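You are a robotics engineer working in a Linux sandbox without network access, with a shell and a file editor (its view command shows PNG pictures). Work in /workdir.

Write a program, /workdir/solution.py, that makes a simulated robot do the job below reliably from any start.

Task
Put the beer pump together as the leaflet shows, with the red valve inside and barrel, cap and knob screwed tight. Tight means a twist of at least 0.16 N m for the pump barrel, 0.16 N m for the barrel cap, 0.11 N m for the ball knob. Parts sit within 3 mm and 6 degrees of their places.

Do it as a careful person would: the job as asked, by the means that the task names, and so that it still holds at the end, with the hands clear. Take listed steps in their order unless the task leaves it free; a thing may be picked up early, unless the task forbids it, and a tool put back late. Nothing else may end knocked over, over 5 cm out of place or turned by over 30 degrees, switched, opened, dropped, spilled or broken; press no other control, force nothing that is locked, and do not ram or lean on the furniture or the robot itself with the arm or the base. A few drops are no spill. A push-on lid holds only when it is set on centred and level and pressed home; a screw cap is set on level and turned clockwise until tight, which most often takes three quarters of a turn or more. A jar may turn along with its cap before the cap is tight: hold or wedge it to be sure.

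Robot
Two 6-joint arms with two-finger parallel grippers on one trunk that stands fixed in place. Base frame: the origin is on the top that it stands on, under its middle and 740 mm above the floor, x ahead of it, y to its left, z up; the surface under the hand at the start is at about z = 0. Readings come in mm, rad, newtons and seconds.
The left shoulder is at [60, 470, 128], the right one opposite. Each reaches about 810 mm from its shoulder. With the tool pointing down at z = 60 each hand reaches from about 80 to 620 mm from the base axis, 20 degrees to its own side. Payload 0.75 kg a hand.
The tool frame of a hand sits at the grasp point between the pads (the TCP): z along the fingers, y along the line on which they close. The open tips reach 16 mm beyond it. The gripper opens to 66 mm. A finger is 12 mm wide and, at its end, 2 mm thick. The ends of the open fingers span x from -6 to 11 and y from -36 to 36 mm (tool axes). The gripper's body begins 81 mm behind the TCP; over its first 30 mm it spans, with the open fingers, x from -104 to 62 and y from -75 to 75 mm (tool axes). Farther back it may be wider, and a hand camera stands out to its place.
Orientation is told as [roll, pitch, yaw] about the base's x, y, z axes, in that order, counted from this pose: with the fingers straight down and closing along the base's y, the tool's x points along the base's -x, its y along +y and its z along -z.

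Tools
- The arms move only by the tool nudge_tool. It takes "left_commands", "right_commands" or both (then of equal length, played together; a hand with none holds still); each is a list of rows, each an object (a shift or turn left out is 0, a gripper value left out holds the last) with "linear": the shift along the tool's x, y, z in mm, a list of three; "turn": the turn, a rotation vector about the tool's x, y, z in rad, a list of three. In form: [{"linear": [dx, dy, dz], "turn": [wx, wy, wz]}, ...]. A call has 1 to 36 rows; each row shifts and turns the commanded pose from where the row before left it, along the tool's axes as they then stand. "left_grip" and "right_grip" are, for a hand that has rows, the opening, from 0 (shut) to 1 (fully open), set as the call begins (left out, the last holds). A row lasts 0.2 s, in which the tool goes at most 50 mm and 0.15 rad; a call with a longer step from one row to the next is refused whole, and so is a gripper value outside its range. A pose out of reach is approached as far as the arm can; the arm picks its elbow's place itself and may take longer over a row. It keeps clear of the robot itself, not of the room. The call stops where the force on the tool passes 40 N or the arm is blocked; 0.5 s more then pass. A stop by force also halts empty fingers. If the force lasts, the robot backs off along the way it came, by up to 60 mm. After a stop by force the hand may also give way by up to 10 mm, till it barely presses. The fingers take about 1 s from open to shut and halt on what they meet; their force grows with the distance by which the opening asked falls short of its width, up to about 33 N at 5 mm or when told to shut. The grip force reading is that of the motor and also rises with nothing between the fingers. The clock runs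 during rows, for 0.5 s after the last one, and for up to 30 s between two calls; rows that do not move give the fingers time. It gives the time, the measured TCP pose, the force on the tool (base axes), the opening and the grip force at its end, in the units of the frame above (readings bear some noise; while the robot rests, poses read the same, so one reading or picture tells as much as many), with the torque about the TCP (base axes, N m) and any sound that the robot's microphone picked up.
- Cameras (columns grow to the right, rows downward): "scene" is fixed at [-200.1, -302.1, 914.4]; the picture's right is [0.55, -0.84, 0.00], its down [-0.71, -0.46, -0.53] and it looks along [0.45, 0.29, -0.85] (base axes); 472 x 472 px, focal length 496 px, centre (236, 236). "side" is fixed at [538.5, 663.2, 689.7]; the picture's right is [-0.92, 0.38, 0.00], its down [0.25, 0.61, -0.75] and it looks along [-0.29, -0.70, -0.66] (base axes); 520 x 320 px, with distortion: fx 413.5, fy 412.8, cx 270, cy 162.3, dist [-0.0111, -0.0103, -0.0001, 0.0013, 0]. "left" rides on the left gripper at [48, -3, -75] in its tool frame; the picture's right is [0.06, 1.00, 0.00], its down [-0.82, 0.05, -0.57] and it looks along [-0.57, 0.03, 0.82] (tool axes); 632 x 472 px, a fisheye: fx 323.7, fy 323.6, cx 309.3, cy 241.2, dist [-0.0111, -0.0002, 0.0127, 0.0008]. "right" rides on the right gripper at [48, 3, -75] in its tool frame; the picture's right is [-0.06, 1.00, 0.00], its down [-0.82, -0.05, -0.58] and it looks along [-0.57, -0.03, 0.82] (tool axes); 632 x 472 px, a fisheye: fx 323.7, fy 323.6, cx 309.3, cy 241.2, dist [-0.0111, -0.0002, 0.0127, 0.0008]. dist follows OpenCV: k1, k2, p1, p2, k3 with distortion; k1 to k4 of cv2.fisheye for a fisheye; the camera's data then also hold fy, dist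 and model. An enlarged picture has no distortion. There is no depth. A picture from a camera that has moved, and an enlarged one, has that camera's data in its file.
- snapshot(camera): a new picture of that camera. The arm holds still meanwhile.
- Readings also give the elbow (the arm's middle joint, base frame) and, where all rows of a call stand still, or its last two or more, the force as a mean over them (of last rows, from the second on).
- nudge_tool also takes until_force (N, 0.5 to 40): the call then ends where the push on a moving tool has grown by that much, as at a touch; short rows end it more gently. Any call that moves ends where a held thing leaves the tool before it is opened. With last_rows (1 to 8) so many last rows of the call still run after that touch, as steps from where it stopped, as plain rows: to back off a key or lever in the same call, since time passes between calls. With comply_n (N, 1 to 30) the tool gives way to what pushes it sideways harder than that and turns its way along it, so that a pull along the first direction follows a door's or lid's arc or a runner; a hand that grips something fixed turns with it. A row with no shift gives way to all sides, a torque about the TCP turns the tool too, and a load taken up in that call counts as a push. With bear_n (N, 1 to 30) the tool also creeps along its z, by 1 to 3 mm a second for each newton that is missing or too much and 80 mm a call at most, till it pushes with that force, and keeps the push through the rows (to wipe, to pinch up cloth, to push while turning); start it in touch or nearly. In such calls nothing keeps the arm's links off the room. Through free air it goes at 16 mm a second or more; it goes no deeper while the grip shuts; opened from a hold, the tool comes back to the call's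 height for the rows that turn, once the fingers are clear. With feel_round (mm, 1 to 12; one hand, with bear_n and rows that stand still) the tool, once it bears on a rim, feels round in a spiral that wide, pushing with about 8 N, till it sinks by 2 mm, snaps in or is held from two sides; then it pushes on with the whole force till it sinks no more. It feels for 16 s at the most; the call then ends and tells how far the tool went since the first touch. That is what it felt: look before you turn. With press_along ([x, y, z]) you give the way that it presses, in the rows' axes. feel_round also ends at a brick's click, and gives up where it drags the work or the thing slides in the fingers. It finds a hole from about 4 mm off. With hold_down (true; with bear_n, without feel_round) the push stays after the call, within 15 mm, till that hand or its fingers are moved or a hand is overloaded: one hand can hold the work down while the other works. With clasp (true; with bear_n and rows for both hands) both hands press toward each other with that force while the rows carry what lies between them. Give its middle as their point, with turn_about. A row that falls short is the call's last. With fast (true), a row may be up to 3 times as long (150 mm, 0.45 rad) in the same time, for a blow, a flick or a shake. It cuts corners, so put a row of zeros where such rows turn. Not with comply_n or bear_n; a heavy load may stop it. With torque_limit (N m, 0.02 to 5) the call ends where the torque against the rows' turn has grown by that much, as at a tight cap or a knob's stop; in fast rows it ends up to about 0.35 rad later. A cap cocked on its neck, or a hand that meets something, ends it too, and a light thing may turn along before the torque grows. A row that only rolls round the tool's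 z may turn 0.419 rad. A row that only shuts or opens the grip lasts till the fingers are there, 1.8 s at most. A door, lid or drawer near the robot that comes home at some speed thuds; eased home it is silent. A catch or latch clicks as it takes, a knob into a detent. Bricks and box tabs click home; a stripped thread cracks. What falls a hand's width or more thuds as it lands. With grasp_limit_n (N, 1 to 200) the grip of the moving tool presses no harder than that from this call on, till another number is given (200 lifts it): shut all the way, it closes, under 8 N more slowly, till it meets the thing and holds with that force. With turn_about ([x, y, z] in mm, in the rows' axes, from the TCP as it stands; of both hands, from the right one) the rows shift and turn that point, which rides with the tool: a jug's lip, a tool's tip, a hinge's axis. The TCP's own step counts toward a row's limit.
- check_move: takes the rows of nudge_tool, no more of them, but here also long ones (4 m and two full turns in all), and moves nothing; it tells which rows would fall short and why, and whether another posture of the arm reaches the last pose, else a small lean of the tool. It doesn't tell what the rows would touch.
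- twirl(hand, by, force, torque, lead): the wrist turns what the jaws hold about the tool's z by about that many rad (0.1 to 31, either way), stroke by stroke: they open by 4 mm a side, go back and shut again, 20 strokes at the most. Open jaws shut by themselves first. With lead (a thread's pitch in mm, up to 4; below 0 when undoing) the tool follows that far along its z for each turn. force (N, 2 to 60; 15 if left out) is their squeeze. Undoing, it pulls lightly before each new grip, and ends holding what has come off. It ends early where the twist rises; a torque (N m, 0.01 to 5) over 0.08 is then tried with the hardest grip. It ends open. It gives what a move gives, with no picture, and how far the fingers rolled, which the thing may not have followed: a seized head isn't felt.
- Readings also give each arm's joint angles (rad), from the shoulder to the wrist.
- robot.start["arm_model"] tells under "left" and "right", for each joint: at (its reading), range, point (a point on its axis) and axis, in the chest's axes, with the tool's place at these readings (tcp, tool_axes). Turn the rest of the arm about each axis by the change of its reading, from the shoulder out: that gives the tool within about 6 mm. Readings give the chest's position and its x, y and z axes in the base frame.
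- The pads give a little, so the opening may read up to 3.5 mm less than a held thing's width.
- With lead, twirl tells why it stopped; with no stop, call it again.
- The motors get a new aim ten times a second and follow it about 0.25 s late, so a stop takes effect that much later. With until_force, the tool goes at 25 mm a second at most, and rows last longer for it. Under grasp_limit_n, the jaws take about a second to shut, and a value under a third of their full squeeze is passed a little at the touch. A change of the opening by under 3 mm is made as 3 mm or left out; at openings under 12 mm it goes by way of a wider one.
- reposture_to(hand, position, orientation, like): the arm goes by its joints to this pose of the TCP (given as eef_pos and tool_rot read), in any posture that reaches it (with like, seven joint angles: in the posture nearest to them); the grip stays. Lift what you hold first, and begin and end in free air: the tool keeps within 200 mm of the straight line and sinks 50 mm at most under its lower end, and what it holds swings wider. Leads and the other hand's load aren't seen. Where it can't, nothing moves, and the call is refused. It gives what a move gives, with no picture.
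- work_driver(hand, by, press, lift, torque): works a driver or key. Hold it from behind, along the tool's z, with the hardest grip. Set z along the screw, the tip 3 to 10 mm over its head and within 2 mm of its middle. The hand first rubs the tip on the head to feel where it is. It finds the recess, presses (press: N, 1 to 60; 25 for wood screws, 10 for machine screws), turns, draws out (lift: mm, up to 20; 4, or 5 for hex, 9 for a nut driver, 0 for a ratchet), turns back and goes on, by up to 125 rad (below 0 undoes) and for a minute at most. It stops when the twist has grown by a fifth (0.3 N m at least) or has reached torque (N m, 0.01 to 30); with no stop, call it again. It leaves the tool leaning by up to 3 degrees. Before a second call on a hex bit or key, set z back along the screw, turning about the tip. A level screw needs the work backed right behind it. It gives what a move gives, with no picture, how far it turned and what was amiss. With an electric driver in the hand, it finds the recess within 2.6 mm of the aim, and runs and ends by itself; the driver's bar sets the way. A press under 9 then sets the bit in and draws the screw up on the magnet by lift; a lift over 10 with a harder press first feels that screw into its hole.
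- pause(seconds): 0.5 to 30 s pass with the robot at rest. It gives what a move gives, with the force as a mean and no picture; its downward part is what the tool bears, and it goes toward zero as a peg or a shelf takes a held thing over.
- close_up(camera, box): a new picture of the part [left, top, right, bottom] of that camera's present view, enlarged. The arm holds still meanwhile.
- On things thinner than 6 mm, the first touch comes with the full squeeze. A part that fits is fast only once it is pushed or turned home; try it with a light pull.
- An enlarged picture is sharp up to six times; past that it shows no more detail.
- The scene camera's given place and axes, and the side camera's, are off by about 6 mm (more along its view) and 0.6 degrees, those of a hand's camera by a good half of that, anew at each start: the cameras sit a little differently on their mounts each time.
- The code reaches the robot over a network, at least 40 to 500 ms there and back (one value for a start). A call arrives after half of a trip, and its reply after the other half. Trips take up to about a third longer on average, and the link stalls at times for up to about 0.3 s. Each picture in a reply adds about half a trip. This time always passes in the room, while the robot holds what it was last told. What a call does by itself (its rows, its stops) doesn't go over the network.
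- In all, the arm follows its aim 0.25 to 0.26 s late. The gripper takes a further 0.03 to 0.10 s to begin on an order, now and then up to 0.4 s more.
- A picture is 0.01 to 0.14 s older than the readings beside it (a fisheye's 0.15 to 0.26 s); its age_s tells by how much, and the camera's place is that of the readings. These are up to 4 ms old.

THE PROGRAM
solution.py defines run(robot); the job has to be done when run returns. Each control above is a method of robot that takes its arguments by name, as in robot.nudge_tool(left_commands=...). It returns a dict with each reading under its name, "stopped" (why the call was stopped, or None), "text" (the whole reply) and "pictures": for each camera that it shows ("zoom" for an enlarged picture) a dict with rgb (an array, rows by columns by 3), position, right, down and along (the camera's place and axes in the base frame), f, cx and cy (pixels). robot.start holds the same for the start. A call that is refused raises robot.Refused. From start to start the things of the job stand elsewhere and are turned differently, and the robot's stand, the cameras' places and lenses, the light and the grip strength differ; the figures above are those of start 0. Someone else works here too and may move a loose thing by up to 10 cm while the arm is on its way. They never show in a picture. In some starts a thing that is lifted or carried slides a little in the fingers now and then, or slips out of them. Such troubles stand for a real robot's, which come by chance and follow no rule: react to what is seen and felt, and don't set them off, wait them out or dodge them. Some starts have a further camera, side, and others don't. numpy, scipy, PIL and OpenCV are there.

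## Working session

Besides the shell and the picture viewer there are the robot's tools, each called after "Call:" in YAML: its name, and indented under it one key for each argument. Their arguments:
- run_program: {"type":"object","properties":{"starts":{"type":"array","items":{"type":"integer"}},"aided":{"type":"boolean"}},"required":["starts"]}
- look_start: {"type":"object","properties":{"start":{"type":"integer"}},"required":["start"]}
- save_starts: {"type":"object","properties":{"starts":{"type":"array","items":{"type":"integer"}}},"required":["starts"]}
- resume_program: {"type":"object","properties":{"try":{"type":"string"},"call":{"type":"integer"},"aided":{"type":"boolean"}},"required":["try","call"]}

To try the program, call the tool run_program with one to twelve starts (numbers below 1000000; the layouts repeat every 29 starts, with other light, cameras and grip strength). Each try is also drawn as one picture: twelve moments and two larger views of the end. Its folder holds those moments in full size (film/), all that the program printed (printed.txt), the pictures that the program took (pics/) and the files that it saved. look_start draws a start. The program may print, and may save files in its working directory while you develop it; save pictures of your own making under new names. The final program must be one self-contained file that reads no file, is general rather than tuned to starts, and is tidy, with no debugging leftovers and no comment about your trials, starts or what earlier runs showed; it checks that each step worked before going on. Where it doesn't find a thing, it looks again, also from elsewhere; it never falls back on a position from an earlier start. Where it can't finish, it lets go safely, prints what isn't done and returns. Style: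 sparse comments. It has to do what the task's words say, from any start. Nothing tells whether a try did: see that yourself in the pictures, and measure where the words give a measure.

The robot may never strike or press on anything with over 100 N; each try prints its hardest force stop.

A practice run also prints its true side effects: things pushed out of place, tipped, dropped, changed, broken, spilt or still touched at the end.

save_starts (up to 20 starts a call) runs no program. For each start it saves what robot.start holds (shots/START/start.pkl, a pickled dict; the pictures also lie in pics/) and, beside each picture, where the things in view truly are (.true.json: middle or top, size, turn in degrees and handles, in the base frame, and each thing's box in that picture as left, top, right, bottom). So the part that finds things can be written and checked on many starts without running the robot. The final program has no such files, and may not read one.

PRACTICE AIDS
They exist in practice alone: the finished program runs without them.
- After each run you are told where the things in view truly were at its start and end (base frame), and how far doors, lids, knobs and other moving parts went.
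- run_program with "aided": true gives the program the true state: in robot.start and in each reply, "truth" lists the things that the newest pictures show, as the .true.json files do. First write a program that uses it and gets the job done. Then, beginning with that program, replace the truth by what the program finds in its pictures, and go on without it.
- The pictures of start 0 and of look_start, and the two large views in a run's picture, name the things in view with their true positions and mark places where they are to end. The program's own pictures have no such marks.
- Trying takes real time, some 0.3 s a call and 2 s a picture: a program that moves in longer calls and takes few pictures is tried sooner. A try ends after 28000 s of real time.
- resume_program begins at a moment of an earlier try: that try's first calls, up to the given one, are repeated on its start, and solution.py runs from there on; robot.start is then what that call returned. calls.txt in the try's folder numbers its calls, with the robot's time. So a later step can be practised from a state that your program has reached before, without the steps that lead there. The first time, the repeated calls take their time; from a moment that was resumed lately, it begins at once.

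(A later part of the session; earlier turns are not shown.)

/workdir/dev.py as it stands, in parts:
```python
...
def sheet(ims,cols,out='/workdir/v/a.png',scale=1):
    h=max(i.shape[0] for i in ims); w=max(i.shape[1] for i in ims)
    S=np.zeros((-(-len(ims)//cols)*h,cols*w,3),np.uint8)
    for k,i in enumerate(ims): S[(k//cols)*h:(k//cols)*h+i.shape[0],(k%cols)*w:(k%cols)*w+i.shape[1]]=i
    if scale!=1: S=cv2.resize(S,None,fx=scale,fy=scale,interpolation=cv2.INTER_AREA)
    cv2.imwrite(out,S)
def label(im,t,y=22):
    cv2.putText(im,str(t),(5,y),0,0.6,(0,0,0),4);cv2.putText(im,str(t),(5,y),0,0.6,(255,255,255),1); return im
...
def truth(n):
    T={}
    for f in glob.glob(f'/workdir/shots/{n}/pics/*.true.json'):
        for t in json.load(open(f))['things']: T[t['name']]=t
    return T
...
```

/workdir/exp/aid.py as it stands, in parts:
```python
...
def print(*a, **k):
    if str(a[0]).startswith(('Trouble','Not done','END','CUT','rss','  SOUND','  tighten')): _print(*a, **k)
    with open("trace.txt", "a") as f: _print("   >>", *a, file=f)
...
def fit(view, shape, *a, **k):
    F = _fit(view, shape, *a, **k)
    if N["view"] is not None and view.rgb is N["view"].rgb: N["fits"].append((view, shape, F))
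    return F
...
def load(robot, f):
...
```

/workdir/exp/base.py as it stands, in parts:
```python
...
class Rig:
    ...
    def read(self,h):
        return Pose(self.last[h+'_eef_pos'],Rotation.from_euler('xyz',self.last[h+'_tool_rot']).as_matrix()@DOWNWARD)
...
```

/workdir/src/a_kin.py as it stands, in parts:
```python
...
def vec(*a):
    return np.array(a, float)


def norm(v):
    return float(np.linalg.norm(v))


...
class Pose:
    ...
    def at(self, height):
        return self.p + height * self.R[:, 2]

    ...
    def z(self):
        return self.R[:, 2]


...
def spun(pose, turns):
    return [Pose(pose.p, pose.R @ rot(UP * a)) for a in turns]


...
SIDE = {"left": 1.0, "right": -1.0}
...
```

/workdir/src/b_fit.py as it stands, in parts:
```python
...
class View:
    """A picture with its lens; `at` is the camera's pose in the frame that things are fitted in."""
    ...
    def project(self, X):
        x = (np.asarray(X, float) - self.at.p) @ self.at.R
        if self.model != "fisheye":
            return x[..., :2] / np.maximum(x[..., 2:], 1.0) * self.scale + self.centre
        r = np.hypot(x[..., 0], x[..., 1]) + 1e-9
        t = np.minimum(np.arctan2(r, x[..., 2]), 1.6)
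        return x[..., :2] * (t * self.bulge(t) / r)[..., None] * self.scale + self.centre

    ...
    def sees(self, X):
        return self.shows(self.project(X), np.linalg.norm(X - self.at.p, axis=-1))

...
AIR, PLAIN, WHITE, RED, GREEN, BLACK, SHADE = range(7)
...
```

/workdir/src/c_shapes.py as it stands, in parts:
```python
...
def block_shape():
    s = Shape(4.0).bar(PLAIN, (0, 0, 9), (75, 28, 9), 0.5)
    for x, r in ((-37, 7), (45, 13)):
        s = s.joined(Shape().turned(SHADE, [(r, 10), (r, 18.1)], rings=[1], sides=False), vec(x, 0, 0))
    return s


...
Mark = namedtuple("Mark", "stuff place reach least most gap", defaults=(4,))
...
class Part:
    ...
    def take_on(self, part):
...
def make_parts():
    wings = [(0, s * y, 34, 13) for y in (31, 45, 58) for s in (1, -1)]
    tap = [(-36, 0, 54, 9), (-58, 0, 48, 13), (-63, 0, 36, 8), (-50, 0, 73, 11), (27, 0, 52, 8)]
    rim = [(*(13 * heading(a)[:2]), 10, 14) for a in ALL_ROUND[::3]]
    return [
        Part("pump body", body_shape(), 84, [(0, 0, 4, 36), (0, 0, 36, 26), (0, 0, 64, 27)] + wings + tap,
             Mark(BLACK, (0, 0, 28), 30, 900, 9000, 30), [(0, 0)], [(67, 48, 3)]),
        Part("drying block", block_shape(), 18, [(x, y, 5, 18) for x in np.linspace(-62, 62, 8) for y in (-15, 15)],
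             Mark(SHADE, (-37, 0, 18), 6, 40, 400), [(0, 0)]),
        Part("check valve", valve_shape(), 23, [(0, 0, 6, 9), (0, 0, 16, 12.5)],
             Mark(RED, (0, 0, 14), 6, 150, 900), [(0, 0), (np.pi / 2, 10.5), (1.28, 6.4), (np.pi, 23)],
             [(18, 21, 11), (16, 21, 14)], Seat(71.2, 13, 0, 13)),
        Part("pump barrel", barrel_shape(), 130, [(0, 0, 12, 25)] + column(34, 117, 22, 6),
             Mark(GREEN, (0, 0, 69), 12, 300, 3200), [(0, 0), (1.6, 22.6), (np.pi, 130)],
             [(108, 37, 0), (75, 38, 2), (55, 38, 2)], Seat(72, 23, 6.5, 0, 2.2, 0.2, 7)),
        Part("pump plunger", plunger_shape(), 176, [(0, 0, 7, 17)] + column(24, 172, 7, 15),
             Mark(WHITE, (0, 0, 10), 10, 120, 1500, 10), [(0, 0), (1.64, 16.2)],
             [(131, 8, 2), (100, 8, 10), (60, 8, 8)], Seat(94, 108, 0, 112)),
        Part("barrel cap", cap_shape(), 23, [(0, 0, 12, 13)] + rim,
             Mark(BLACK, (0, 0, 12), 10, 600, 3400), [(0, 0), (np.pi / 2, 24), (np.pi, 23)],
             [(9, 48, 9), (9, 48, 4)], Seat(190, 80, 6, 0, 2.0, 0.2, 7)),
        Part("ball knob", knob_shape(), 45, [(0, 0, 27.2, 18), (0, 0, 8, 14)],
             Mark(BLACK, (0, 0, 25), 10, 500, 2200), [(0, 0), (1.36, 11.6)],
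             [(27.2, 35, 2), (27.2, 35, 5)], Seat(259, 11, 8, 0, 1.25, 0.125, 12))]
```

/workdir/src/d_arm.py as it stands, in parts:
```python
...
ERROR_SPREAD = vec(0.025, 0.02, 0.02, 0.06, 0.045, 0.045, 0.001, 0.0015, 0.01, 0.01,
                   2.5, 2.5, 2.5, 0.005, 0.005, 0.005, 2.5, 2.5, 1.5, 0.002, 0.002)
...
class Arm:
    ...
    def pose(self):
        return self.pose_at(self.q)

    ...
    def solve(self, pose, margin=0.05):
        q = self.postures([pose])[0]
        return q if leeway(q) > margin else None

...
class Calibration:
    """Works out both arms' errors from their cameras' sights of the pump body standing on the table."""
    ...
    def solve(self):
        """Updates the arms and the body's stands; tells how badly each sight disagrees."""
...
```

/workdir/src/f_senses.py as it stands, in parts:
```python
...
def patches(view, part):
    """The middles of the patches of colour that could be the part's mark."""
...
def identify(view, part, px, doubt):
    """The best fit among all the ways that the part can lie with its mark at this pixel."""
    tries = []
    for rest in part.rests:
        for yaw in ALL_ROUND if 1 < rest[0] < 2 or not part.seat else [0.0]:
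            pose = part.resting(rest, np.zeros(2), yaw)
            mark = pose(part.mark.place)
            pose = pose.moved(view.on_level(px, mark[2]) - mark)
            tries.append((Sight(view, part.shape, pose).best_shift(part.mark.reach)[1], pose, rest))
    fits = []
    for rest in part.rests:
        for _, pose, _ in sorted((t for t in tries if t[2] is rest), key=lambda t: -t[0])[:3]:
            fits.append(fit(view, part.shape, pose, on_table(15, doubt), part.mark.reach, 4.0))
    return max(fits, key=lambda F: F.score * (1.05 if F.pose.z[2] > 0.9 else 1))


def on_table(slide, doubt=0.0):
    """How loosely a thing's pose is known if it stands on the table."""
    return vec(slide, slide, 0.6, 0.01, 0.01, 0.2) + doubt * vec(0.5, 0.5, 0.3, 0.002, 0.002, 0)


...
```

View /workdir/v/a.png

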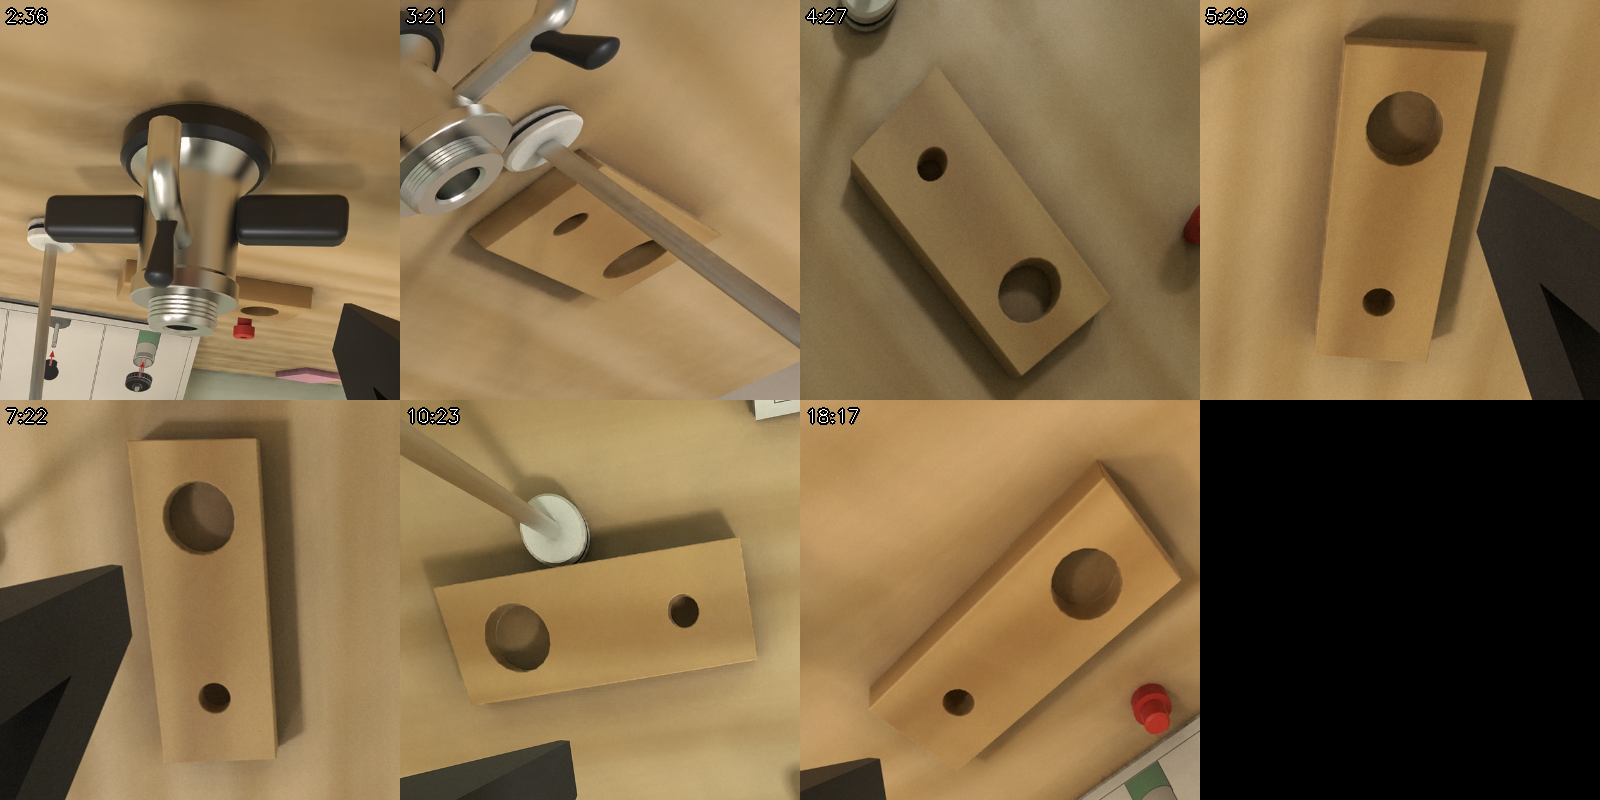

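```bash
cd /workdir; python - <<'E'
import re
p='src/c_shapes.py'; s=open(p).read()
s=s.replace("for x, r in ((-37, 7), (45, 13)):","for x, r in ((-42.5, 7), (42.5, 16)):").replace("Mark(SHADE, (-37, 0, 18), 6, 40, 400)","Mark(SHADE, (-42.5, 0, 18), 6, 40, 400)")
open(p,'w').write(s)
p='src/f_senses.py'; s=open(p).read()
s=s.replace("""            fits.append(fit(view, part.shape, pose, on_table(15, doubt), part.mark.reach, 4.0))
    return max(fits, key=lambda F: F.score * (1.05 if F.pose.z[2] > 0.9 else 1))
""","""            fits.append(fit(view, part.shape, pose, on_table(15, doubt), part.mark.reach, 4.0))
    if not part.seat:
        other_way = spun(max(fits, key=lambda F: F.score).pose, [np.pi])[0]
        fits.append(fit(view, part.shape, other_way, on_table(15, doubt), 2.0, 4.0))
    return max(fits, key=lambda F: F.score * (1.05 if F.pose.z[2] > 0.9 else 1))
""")
open(p,'w').write(s)
E
cat > /tmp/rec.py <<'E'
exec(open('/workdir/dev.py').read())
def recs(run):
    for f in sorted(glob.glob(f'/workdir/runs/{run}/rec*.pkl')):
        yield int(f[-7:-4]), pickle.load(open(f,'rb'))
def rec(run,k): return pickle.load(open(f'/workdir/runs/{run}/rec{k:03d}.pkl','rb'))
def view_from(d):
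    v=View(d['pic'],Pose(*d['at'])); v.front=d['front'].astype(float); return v
def stand_pic(run):
    for l in open(f'/workdir/runs/{run}/trace.txt'):
        if '== ck stand' in l: return int(l.split('pics')[1].split()[0])
E
cat > /tmp/u3.py <<'E'
exec(open('/tmp/rec.py').read())
part=make_parts()[1]
for s in map(int,sys.argv[1:]):
    run=f'032_start{s}'
    T=truth(s); c=vec(*T['drying block']['centre']); n=stand_pic(run)
    for k,d in recs(run):
        if k>n or k<13: continue
        v=view_from(d)
        X=c+vec((0,42,9),(0,-42,9))
        if v.sees(X).all():
            t=time.time()
            if v.model=='fisheye':
                P=patches(v,part); fits=[identify(v,part,px,0) for px in P]
            else:
                fits=[identify(v,part,px,0) for px in v.project(X)]
            print(s,k,v.model,'dist %.0f'%norm(c-v.at.p),' | '.join('%.2f %.2f d%.0f'%(F.share,F.shown,norm((F.pose.p-c)[:2])) for F in fits),'%.1fs'%(time.time()-t))
E
(python /tmp/u3.py 1 2 3 4 5 > /tmp/o1 &  python /tmp/u3.py 7 8 10 11 12 18 > /tmp/o2; wait); cat /tmp/o1 /tmp/o2
```

```text
1 20 fisheye dist 585 0.95 0.93 d4 | 0.34 1.00 d236 | 0.95 0.93 d4 | 0.34 1.00 d207 | 0.33 1.00 d246 | 0.26 1.00 d133 5.2s
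1 21 None dist 585 0.92 0.94 d4 | 0.92 0.94 d4 2.6s
2 16 fisheye dist 366 0.45 0.91 d350 | 0.31 0.99 d245 | 0.28 1.00 d198 | 0.29 1.00 d77 | 0.96 0.88 d1 | 0.36 0.97 d361 4.8s
2 17 None dist 367 0.79 0.98 d1 | 0.78 0.98 d1 2.8s
2 25 fisheye dist 378 0.37 0.58 d436 | 0.33 0.73 d699 | 0.18 0.93 d88 | 0.24 0.41 d337 | 0.84 0.76 d0 | 0.25 0.79 d249 4.0s
2 26 None dist 379 0.75 0.79 d0 | 0.69 0.79 d0 2.2s
2 28 fisheye dist 403 0.32 1.00 d244 | 0.47 1.00 d402 | 0.83 1.00 d1 | 0.28 1.00 d166 | 0.46 1.00 d441 | 0.20 0.81 d238 5.0s
2 29 fisheye dist 382 0.99 0.82 d0 | 0.21 1.00 d245 | 0.14 0.82 d179 | 0.30 1.00 d126 | 0.99 0.82 d0 | 0.18 1.00 d160 3.7s
2 30 None dist 383 0.87 0.82 d0 | 0.85 0.82 d0 2.0s
3 20 fisheye dist 670 0.64 1.00 d4 | 0.28 1.00 d215 | 0.28 1.00 d247 | 0.82 1.00 d2 | 0.13 0.94 d464 | 0.40 1.00 d200 4.0s
3 21 None dist 669 0.79 1.00 d2 | 0.80 1.00 d2 2.2s
3 22 None dist 669 0.80 1.00 d2 | 0.82 1.00 d2 2.2s
3 24 fisheye dist 353 0.80 0.79 d1 | 0.27 0.41 d362 | 0.20 1.00 d248 | 0.29 1.00 d151 | 0.24 1.00 d275 3.3s
3 25 None dist 353 0.36 0.39 d75 | 0.76 0.89 d1 2.2s
3 28 fisheye dist 360 0.29 0.94 d353 | 0.45 0.81 d495 | 0.45 1.00 d254 | 0.22 0.72 d215 | 0.31 1.00 d195 | 0.97 1.00 d1 3.9s
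3 29 None dist 360 0.84 1.00 d1 | 0.84 1.00 d1 2.6s
3 33 fisheye dist 562 0.19 1.00 d437 | 0.86 1.00 d3 | 0.23 1.00 d203 | 0.38 0.67 d199 | 0.33 1.00 d194 | 0.31 1.00 d229 4.3s
3 34 None dist 562 0.49 0.62 d86 | 0.62 1.00 d2 2.3s
3 35 fisheye dist 309 0.14 1.00 d82 | 0.34 1.00 d322 | 0.34 0.84 d373 | 0.33 0.82 d632 | 1.00 0.97 d1 | 0.24 0.64 d142 4.4s
3 36 None dist 310 0.85 1.00 d0 | 0.84 1.00 d0 2.6s
4 23 fisheye dist 343 0.94 0.83 d1 | 0.25 0.83 d578 | 0.18 0.98 d168 | 0.94 0.83 d1 | 0.22 1.00 d279 | 0.27 1.00 d206 4.6s
4 24 None dist 344 0.81 0.80 d1 | 0.81 0.80 d1 2.7s
4 26 fisheye dist 396 0.32 1.00 d208 | 0.27 0.67 d275 | 0.81 0.99 d2 | 0.20 0.58 d286 | 0.24 0.68 d291 | 0.23 1.00 d464 4.1s
4 27 None dist 395 0.81 1.00 d3 | 0.81 1.00 d3 2.9s
4 34 fisheye dist 352 0.99 1.00 d1 | 0.26 0.87 d280 | 0.24 0.43 d285 | 0.31 0.89 d277 | 0.29 0.90 d247 | 0.22 0.90 d155 4.7s
4 35 None dist 353 0.88 1.00 d1 | 0.86 1.00 d1 2.5s
5 28 fisheye dist 331 0.20 0.78 d136 | 0.50 1.00 d383 | 0.43 0.88 d11 | 0.39 1.00 d364 | 0.92 1.00 d3 | 0.37 0.52 d324 4.3s
5 29 None dist 332 0.81 1.00 d3 | 0.81 1.00 d3 2.2s
5 31 fisheye dist 319 0.43 1.00 d58 | 0.36 0.53 d367 | 0.24 0.78 d401 | 0.93 1.00 d3 | 0.15 0.97 d268 | 0.26 0.42 d456 4.8s
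5 32 None dist 318 0.73 1.00 d3 | 0.70 1.00 d3 2.3s
5 34 fisheye dist 458 0.39 1.00 d15 | 0.27 1.00 d412 | 0.31 1.00 d404 | 0.98 0.88 d2 | 0.30 1.00 d397 | 0.28 0.69 d230 3.8s
5 35 None dist 458 0.83 0.87 d3 | 0.83 0.87 d3 2.1s
5 38 fisheye dist 339 0.25 1.00 d355 | 0.33 0.93 d68 | 0.34 1.00 d271 | 0.78 0.92 d3 | 0.43 1.00 d367 | 0.36 0.25 d331 4.0s
5 39 fisheye dist 361 0.48 1.00 d404 | 0.79 0.94 d3 1.4s
5 40 None dist 361 0.31 0.43 d63 | 0.77 0.94 d3 2.4s
7 21 fisheye dist 371 0.42 0.88 d542 | 0.36 1.00 d263 | 0.23 0.86 d131 | 0.99 0.96 d5 | 0.28 1.00 d297 | 0.26 0.69 d210 4.3s
7 22 None dist 372 0.83 0.95 d5 | 0.82 0.95 d5 2.4s
7 25 fisheye dist 454 0.31 0.80 d40 | 0.32 0.76 d231 | 0.21 0.93 d125 | 0.97 0.80 d5 3.0s
7 26 None dist 454 0.56 0.55 d56 | 0.80 0.80 d5 2.4s
7 34 fisheye dist 567 0.41 0.68 d46 | 0.93 0.87 d5 | 0.20 0.65 d649 | 0.18 0.87 d490 | 0.21 1.00 d46 3.4s
7 35 None dist 568 0.66 0.64 d86 | 0.75 0.87 d4 2.3s
7 36 fisheye dist 372 0.25 1.00 d268 | 0.14 0.96 d74 | 0.23 1.00 d268 | 0.96 1.00 d5 | 0.36 1.00 d39 | 0.20 1.00 d338 4.0s
7 37 None dist 373 0.86 1.00 d5 | 0.84 1.00 d4 2.3s
8 24 fisheye dist 340 0.39 1.00 d20 | 0.97 1.00 d3 | 0.19 0.58 d342 | 0.26 0.99 d319 | 0.17 0.93 d298 | 0.33 0.86 d310 3.9s
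8 25 None dist 341 0.80 1.00 d3 | 0.77 1.00 d3 2.0s
10 16 fisheye dist 322 0.37 0.61 d375 | 0.17 1.00 d77 | 0.95 0.82 d2 | 0.19 0.92 d243 | 0.18 1.00 d14 | 0.27 1.00 d168 3.8s
10 17 None dist 322 0.84 0.97 d2 | 0.84 0.97 d2 2.4s
10 22 fisheye dist 333 0.19 0.96 d269 | 0.26 1.00 d18 | 0.38 0.81 d325 | 0.99 1.00 d2 | 0.30 0.64 d217 | 0.24 0.93 d229 4.2s
10 23 None dist 334 0.95 1.00 d2 | 0.94 1.00 d2 2.3s
11 13 None dist 662 0.38 0.92 d23 | 0.38 0.92 d23 2.3s
11 27 fisheye dist 345 0.98 0.75 d9 | 0.29 0.73 d560 | 0.29 1.00 d284 | 0.27 0.61 d280 | 0.98 0.75 d9 | 0.38 0.71 d248 4.0s
11 28 None dist 345 0.91 0.76 d9 | 0.90 0.76 d9 2.4s
18 13 None dist 631 0.90 0.75 d5 | 0.87 0.75 d5 2.2s
18 16 fisheye dist 368 0.17 1.00 d45 | 0.25 1.00 d126 | 0.92 1.00 d7 | 0.44 1.00 d231 | 0.29 0.97 d258 | 0.16 0.82 d224 4.1s
18 17 None dist 367 0.10 0.86 d57 | 0.85 1.00 d7 2.2s
18 26 fisheye dist 352 0.19 0.91 d280 | 0.29 1.00 d129 | 0.98 1.00 d6 | 0.25 1.00 d124 | 0.26 0.96 d316 | 0.44 1.00 d201 4.0s
18 27 None dist 352 0.15 1.00 d7 | 0.89 1.00 d6 2.3s
```

```bash
cd /workdir; cat >> /tmp/rec.py <<'E'
def held_recs(runs):
    P=make_parts(); nr={len(p.shape.rings):p for p in P}
    out=[]
    for run in runs:
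        lines=open(f'/workdir/runs/{run}/trace.txt').read().split('\n'); pic=0
        for i,l in enumerate(lines):
            if ' pic ' in l and not l.startswith('   >>'): pic=int(l.split(' pic ')[1].split()[0])
            if l.startswith('   >> held'):
                name=' '.join(l.split()[2:4]); lu=lines[i+1].startswith('   >> line up')
                out.append((run,pic,name,lu,l[6:]+(' || '+lines[i+1][6:] if lu else '')))
    return out
def assembled(name):
    P=make_parts(); b=P[0]
    for p in P[2:]:
        if p.name==name: return b,p
        b.take_on(p)
    return b,b
RUNS=['032_start%d'%s for s in (1,2,3,4,5,7,8,10,11,12,18)]
E
cat > /tmp/u4.py <<'E'
exec(open('/tmp/rec.py').read())
ims=[]
for run,pic,name,lu,txt in held_recs(RUNS):
    if lu and name==sys.argv[1]:
        print(run,pic,txt)
        im=cv2.imread(f'runs/{run}/ov{pic:03d}.jpg'); s=min(470/im.shape[1],470/im.shape[0])
        ims.append(label(cv2.resize(im,None,fx=s,fy=s),run[9:],45))
sheet(ims[:12],4)
E
python /tmp/u4.py "ball knob"
```

```text
032_start1 78 held ball knob ['0.88', '0.88', '0.88', '0.47', '0.88'] [-0.18 -0.06 -0.83] [-0. -0. -0.] || line up 0.65 0.87 [3.19 0.02 0.38]
032_start3 67 held ball knob ['0.82', '0.82', '0.82', '0.38', '0.82'] [ 0.69  0.08 -2.09] [-0.  0.  0.] || line up 0.51 0.61 [0.89 2.14 0.33]
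032_start4 67 held ball knob ['0.79', '0.74', '0.74', '0.30', '0.82'] [ 0.09 -0.05 -1.93] [-0. -0.  0.] || line up 0.58 0.76 [ 0.48 -0.23  0.58]
032_start7 73 held ball knob ['0.83', '0.83', '0.45', '0.26', '0.86'] [ 0.31 -0.05 -2.85] [-0. -0.  0.] || line up 0.34 0.76 [-2.26 -0.84  0.42]
032_start7 80 held ball knob ['0.83', '0.80', '0.45', '0.24', '0.86'] [ 0.8  -0.16 -2.15] [-0. -0.  0.] || line up 0.36 0.79 [ 0.21 -0.49  0.38]
032_start7 87 held ball knob ['0.94', '0.94', '0.94', '0.25', '0.94'] [ 0.38 -0.05 -1.32] [-0. -0. -0.] || line up 0.35 0.82 [-0.08 -0.83  0.41]
032_start8 60 held ball knob ['0.88', '0.88', '0.85', '0.32', '0.88'] [ 0.9  -0.15 -1.76] [-0. -0.  0.] || line up 0.63 0.90 [ 0.16 -0.23  0.44]
032_start10 59 held ball knob ['0.84', '0.81', '0.40', '0.21', '0.86'] [ 0.18  0.03 -3.62] [-0.  0.  0.] || line up 0.34 0.70 [-1.59 -0.59  0.35]
032_start10 66 held ball knob ['0.78', '0.78', '0.79', '0.29', '0.78'] [ 0.9   0.12 -1.22] [-0.  0.  0.] || line up 0.44 0.72 [ 0.18 -0.23  0.45]
032_start10 73 held ball knob ['0.89', '0.89', '0.89', '0.39', '0.89'] [-0.05  0.06 -1.24] [-0.  0.  0.] || line up 0.43 0.72 [-0.25 -0.88  0.46]
032_start10 80 held ball knob ['0.83', '0.84', '0.84', '0.39', '0.83'] [ 0.87  0.16 -1.05] [-0.  0. -0.] || line up 0.45 0.76 [ 0.41 -0.31  0.41]
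032_start11 65 held ball knob ['0.76', '0.76', '0.76', '0.46', '0.77'] [ 0.17  0.08 -1.54] [-0. -0.  0.] || line up 0.69 0.79 [-0.54 -0.38  0.3 ]
032_start12 69 held ball knob ['0.75', '0.70', '0.68', '0.36', '0.75'] [ 0.38  0.18 -0.99] [-0.  0.  0.] || line up 0.69 0.75 [-1.28 -0.66  0.63]
032_start18 70 held ball knob ['0.76', '0.76', '0.76', '0.35', '0.76'] [ 0.21 -0.01 -2.12] [-0. -0.  0.] || line up 0.72 0.65 [1.33 0.01 0.37]
```

View /workdir/v/a.png

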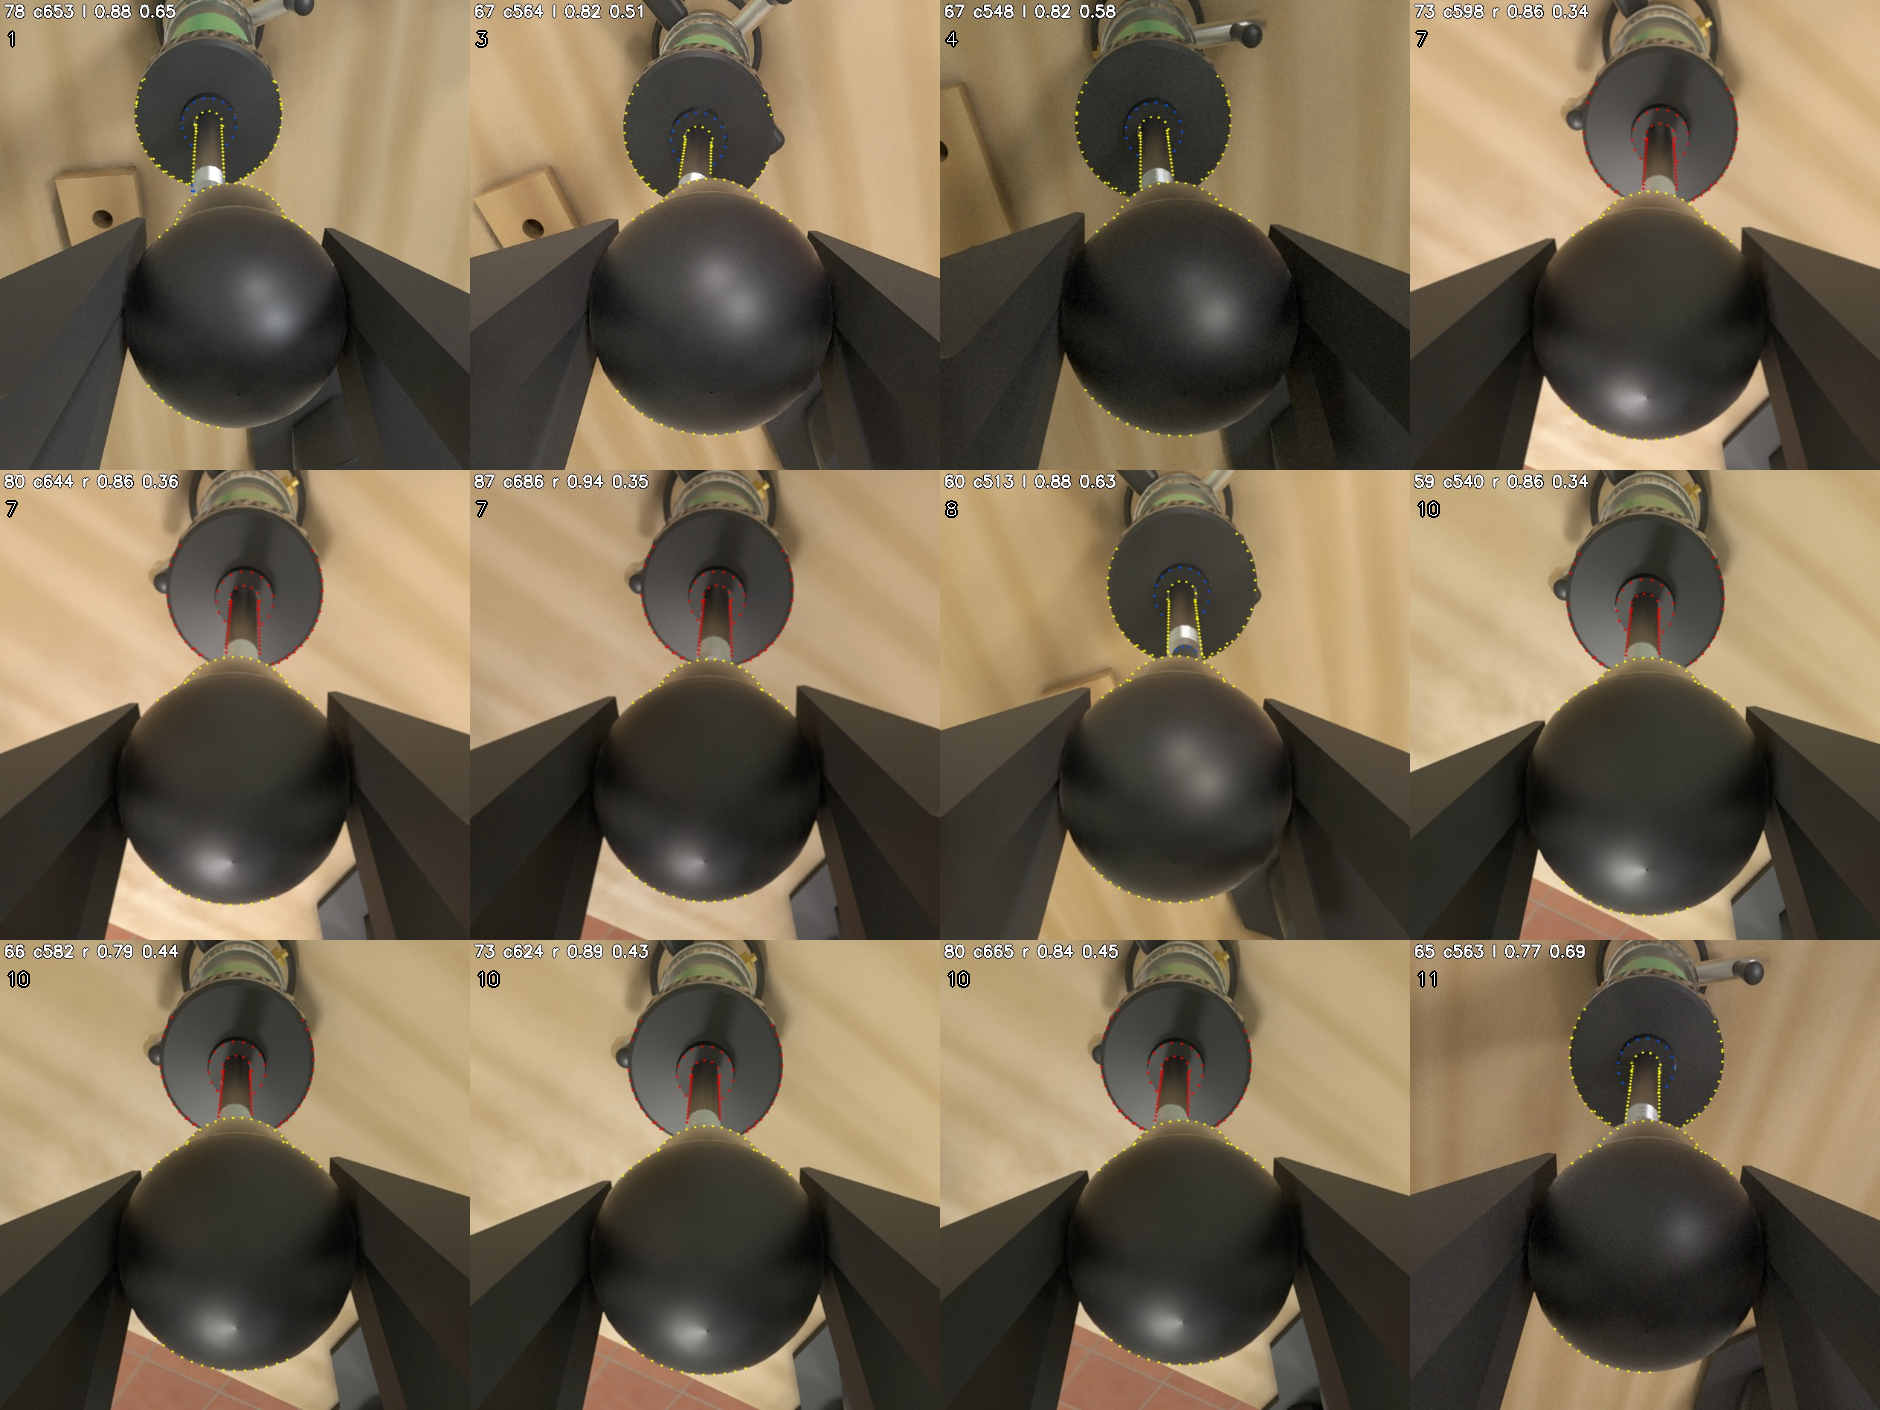

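```bash
cd /workdir; cat > /tmp/u5.py <<'E'
exec(open('/tmp/rec.py').read())
class A:
    def __init__(s,h,e): s.hand,s.errors=h,e.copy()
for run in RUNS:
    f=f'runs/{run}/ck_valve.pkl'
    if not os.path.exists(f): continue
    S=pickle.load(open(f,'rb')); out=[]
    for sc in (-0.015,-0.01,-0.005,0,0.005,0.01):
        arms={h:A(h,d['errors']) for h,d in zip(SIDE,S['arms'])}
        c=Calibration(arms.values()); c.stands=list(S['stands'])
        c.sights=[(arms[s[0]],s[1],s[2],Pose(s[3][0]+sc*(Pose(*s[3]).at(30)),s[3][1]),s[4]) for s in S['sights']]
        m=c.solve()
        out.append((m@m+sum(np.square(a.errors/ERROR_SPREAD).sum() for a in arms.values())))
    print(run,np.round(out,1), 'dists',np.round([norm(s[3][0]) for s in S['sights']]))
E
python /tmp/u5.py; grep -h '>> held' runs/032*/trace.txt | sed 's/\[.*\] \[\(.*\)\] \[.*/\1/' | awk '{n[$4]++; x[$4]+=$5; y[$4]+=$6; z[$4]+=$7} END{for(k in n) print k,n[k],x[k]/n[k],y[k]/n[k],z[k]/n[k]}';  grep -h '>> measure' runs/032*/trace.txt | tr -d '[]' | awk '{n[$4]++; z[$4]+=$9; zz[$4]+=$9*$9} END{for(k in n) print k,n[k],z[k]/n[k],sqrt(zz[k]/n[k]-(z[k]/n[k])^2)}'; grep -h '>> inspect' runs/032*/trace.txt | tr -d '[]' | awk '$5>0.5{n[$4]++; z[$4]+=$9; zz[$4]+=$9*$9} END{for(k in n) print k,n[k],z[k]/n[k],sqrt(zz[k]/n[k]-(z[k]/n[k])^2)}'; grep -h '>> place' runs/032*/trace.txt | tr -d '[]' | awk '{n[$4]++; z[$4]+=$7; zz[$4]+=$7*$7} END{for(k in n) print k,n[k],z[k]/n[k],sqrt(zz[k]/n[k]-(z[k]/n[k])^2)}'
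```

```text
032_start1 [175.1 105.7  80.2  98.7 161.2 268.5] dists [400. 430. 438. 447. 339. 429. 434. 390. 378. 358. 247. 285. 298. 271. 324. 281. 292. 231.]
032_start2 [152.1  97.4  70.8  72.2 101.5 159.3] dists [354. 440. 443. 440. 346. 431. 434. 412. 353. 419. 240. 313. 282. 278. 243. 279. 266.]
032_start3 [215.5 148.4 112.4 106.7 131.3 186.1] dists [402. 431. 438. 450. 340. 434. 434. 410. 447. 354. 253. 285. 311. 291. 325. 287. 228. 296.]
032_start4 [174.4 116.3  96.5 114.8 171.2 266.2] dists [370. 436. 440. 455. 375. 454. 452. 412. 403. 374. 224. 311. 309. 339. 316. 273. 306. 284.]
032_start7 [184.7 118.   87.   91.3 131.  206.3] dists [402. 435. 437. 444. 346. 433. 440. 394. 385. 363. 321. 266. 230. 303. 324. 314. 307. 302.]
032_start8 [163.8 100.8  79.6 100.2 163.  269.5] dists [419. 447. 361. 414. 421. 429. 446. 388. 408. 355. 228. 317. 307. 223. 324. 297. 307. 239.]
032_start10 [210.9 144.5 115.8 124.2 169.7 253.2] dists [460. 454. 446. 427. 374. 453. 449. 366. 404. 341. 312. 215. 283. 227. 316. 243. 308. 316.]
032_start11 [206.3 133.6 106.6 124.9 188.9 299.3] dists [368. 372. 431. 436. 427. 424. 381. 450. 355. 401. 208. 297. 246. 326. 317. 260. 208. 304.]
032_start12 [202.  119.3  81.1  86.6 136.  229.5] dists [349. 434. 443. 366. 462. 451. 446. 428. 360. 340. 214. 302. 311. 271. 318. 260. 250. 218.]
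032_start18 [189.  124.1  93.6  97.3 135.4 208.2] dists [350. 375. 435. 437. 427. 424. 385. 450. 353. 404. 236. 303. 328. 317. 270. 306. 286.]
barrel 20 0.4325 0.0755 -1.823
cap 32 -0.1575 0.0259375 -1.01531
body 11 -0.674545 0.0490909 -0.464545
plunger 14 0.713571 0.08 2.82286
knob 29 0.565862 0.0117241 -1.37414
valve 15 0.332667 -0.0233333 -0.883333
barrel 12 1.8475 0.505505
cap 15 1.86467 2.63759
plunger 10 -0.852 1.05506
knob 11 0.597273 0.676059
valve 10 0.388 0.117966
barrel 20 0.542 0.473789
cap 22 1.19455 0.390288
body 11 0.421818 0.221762
plunger 13 0.0607692 0.0787852
knob 24 0.863333 0.312339
valve 13 0.366923 0.344995
barrel 10 1.846 0.655976
cap 12 1.09333 0.432326
body 11 1.23364 0.950476
plunger 3 -0.07 1.50242
knob 15 1.19 0.554136
valve 3 1.26 0.278568
```

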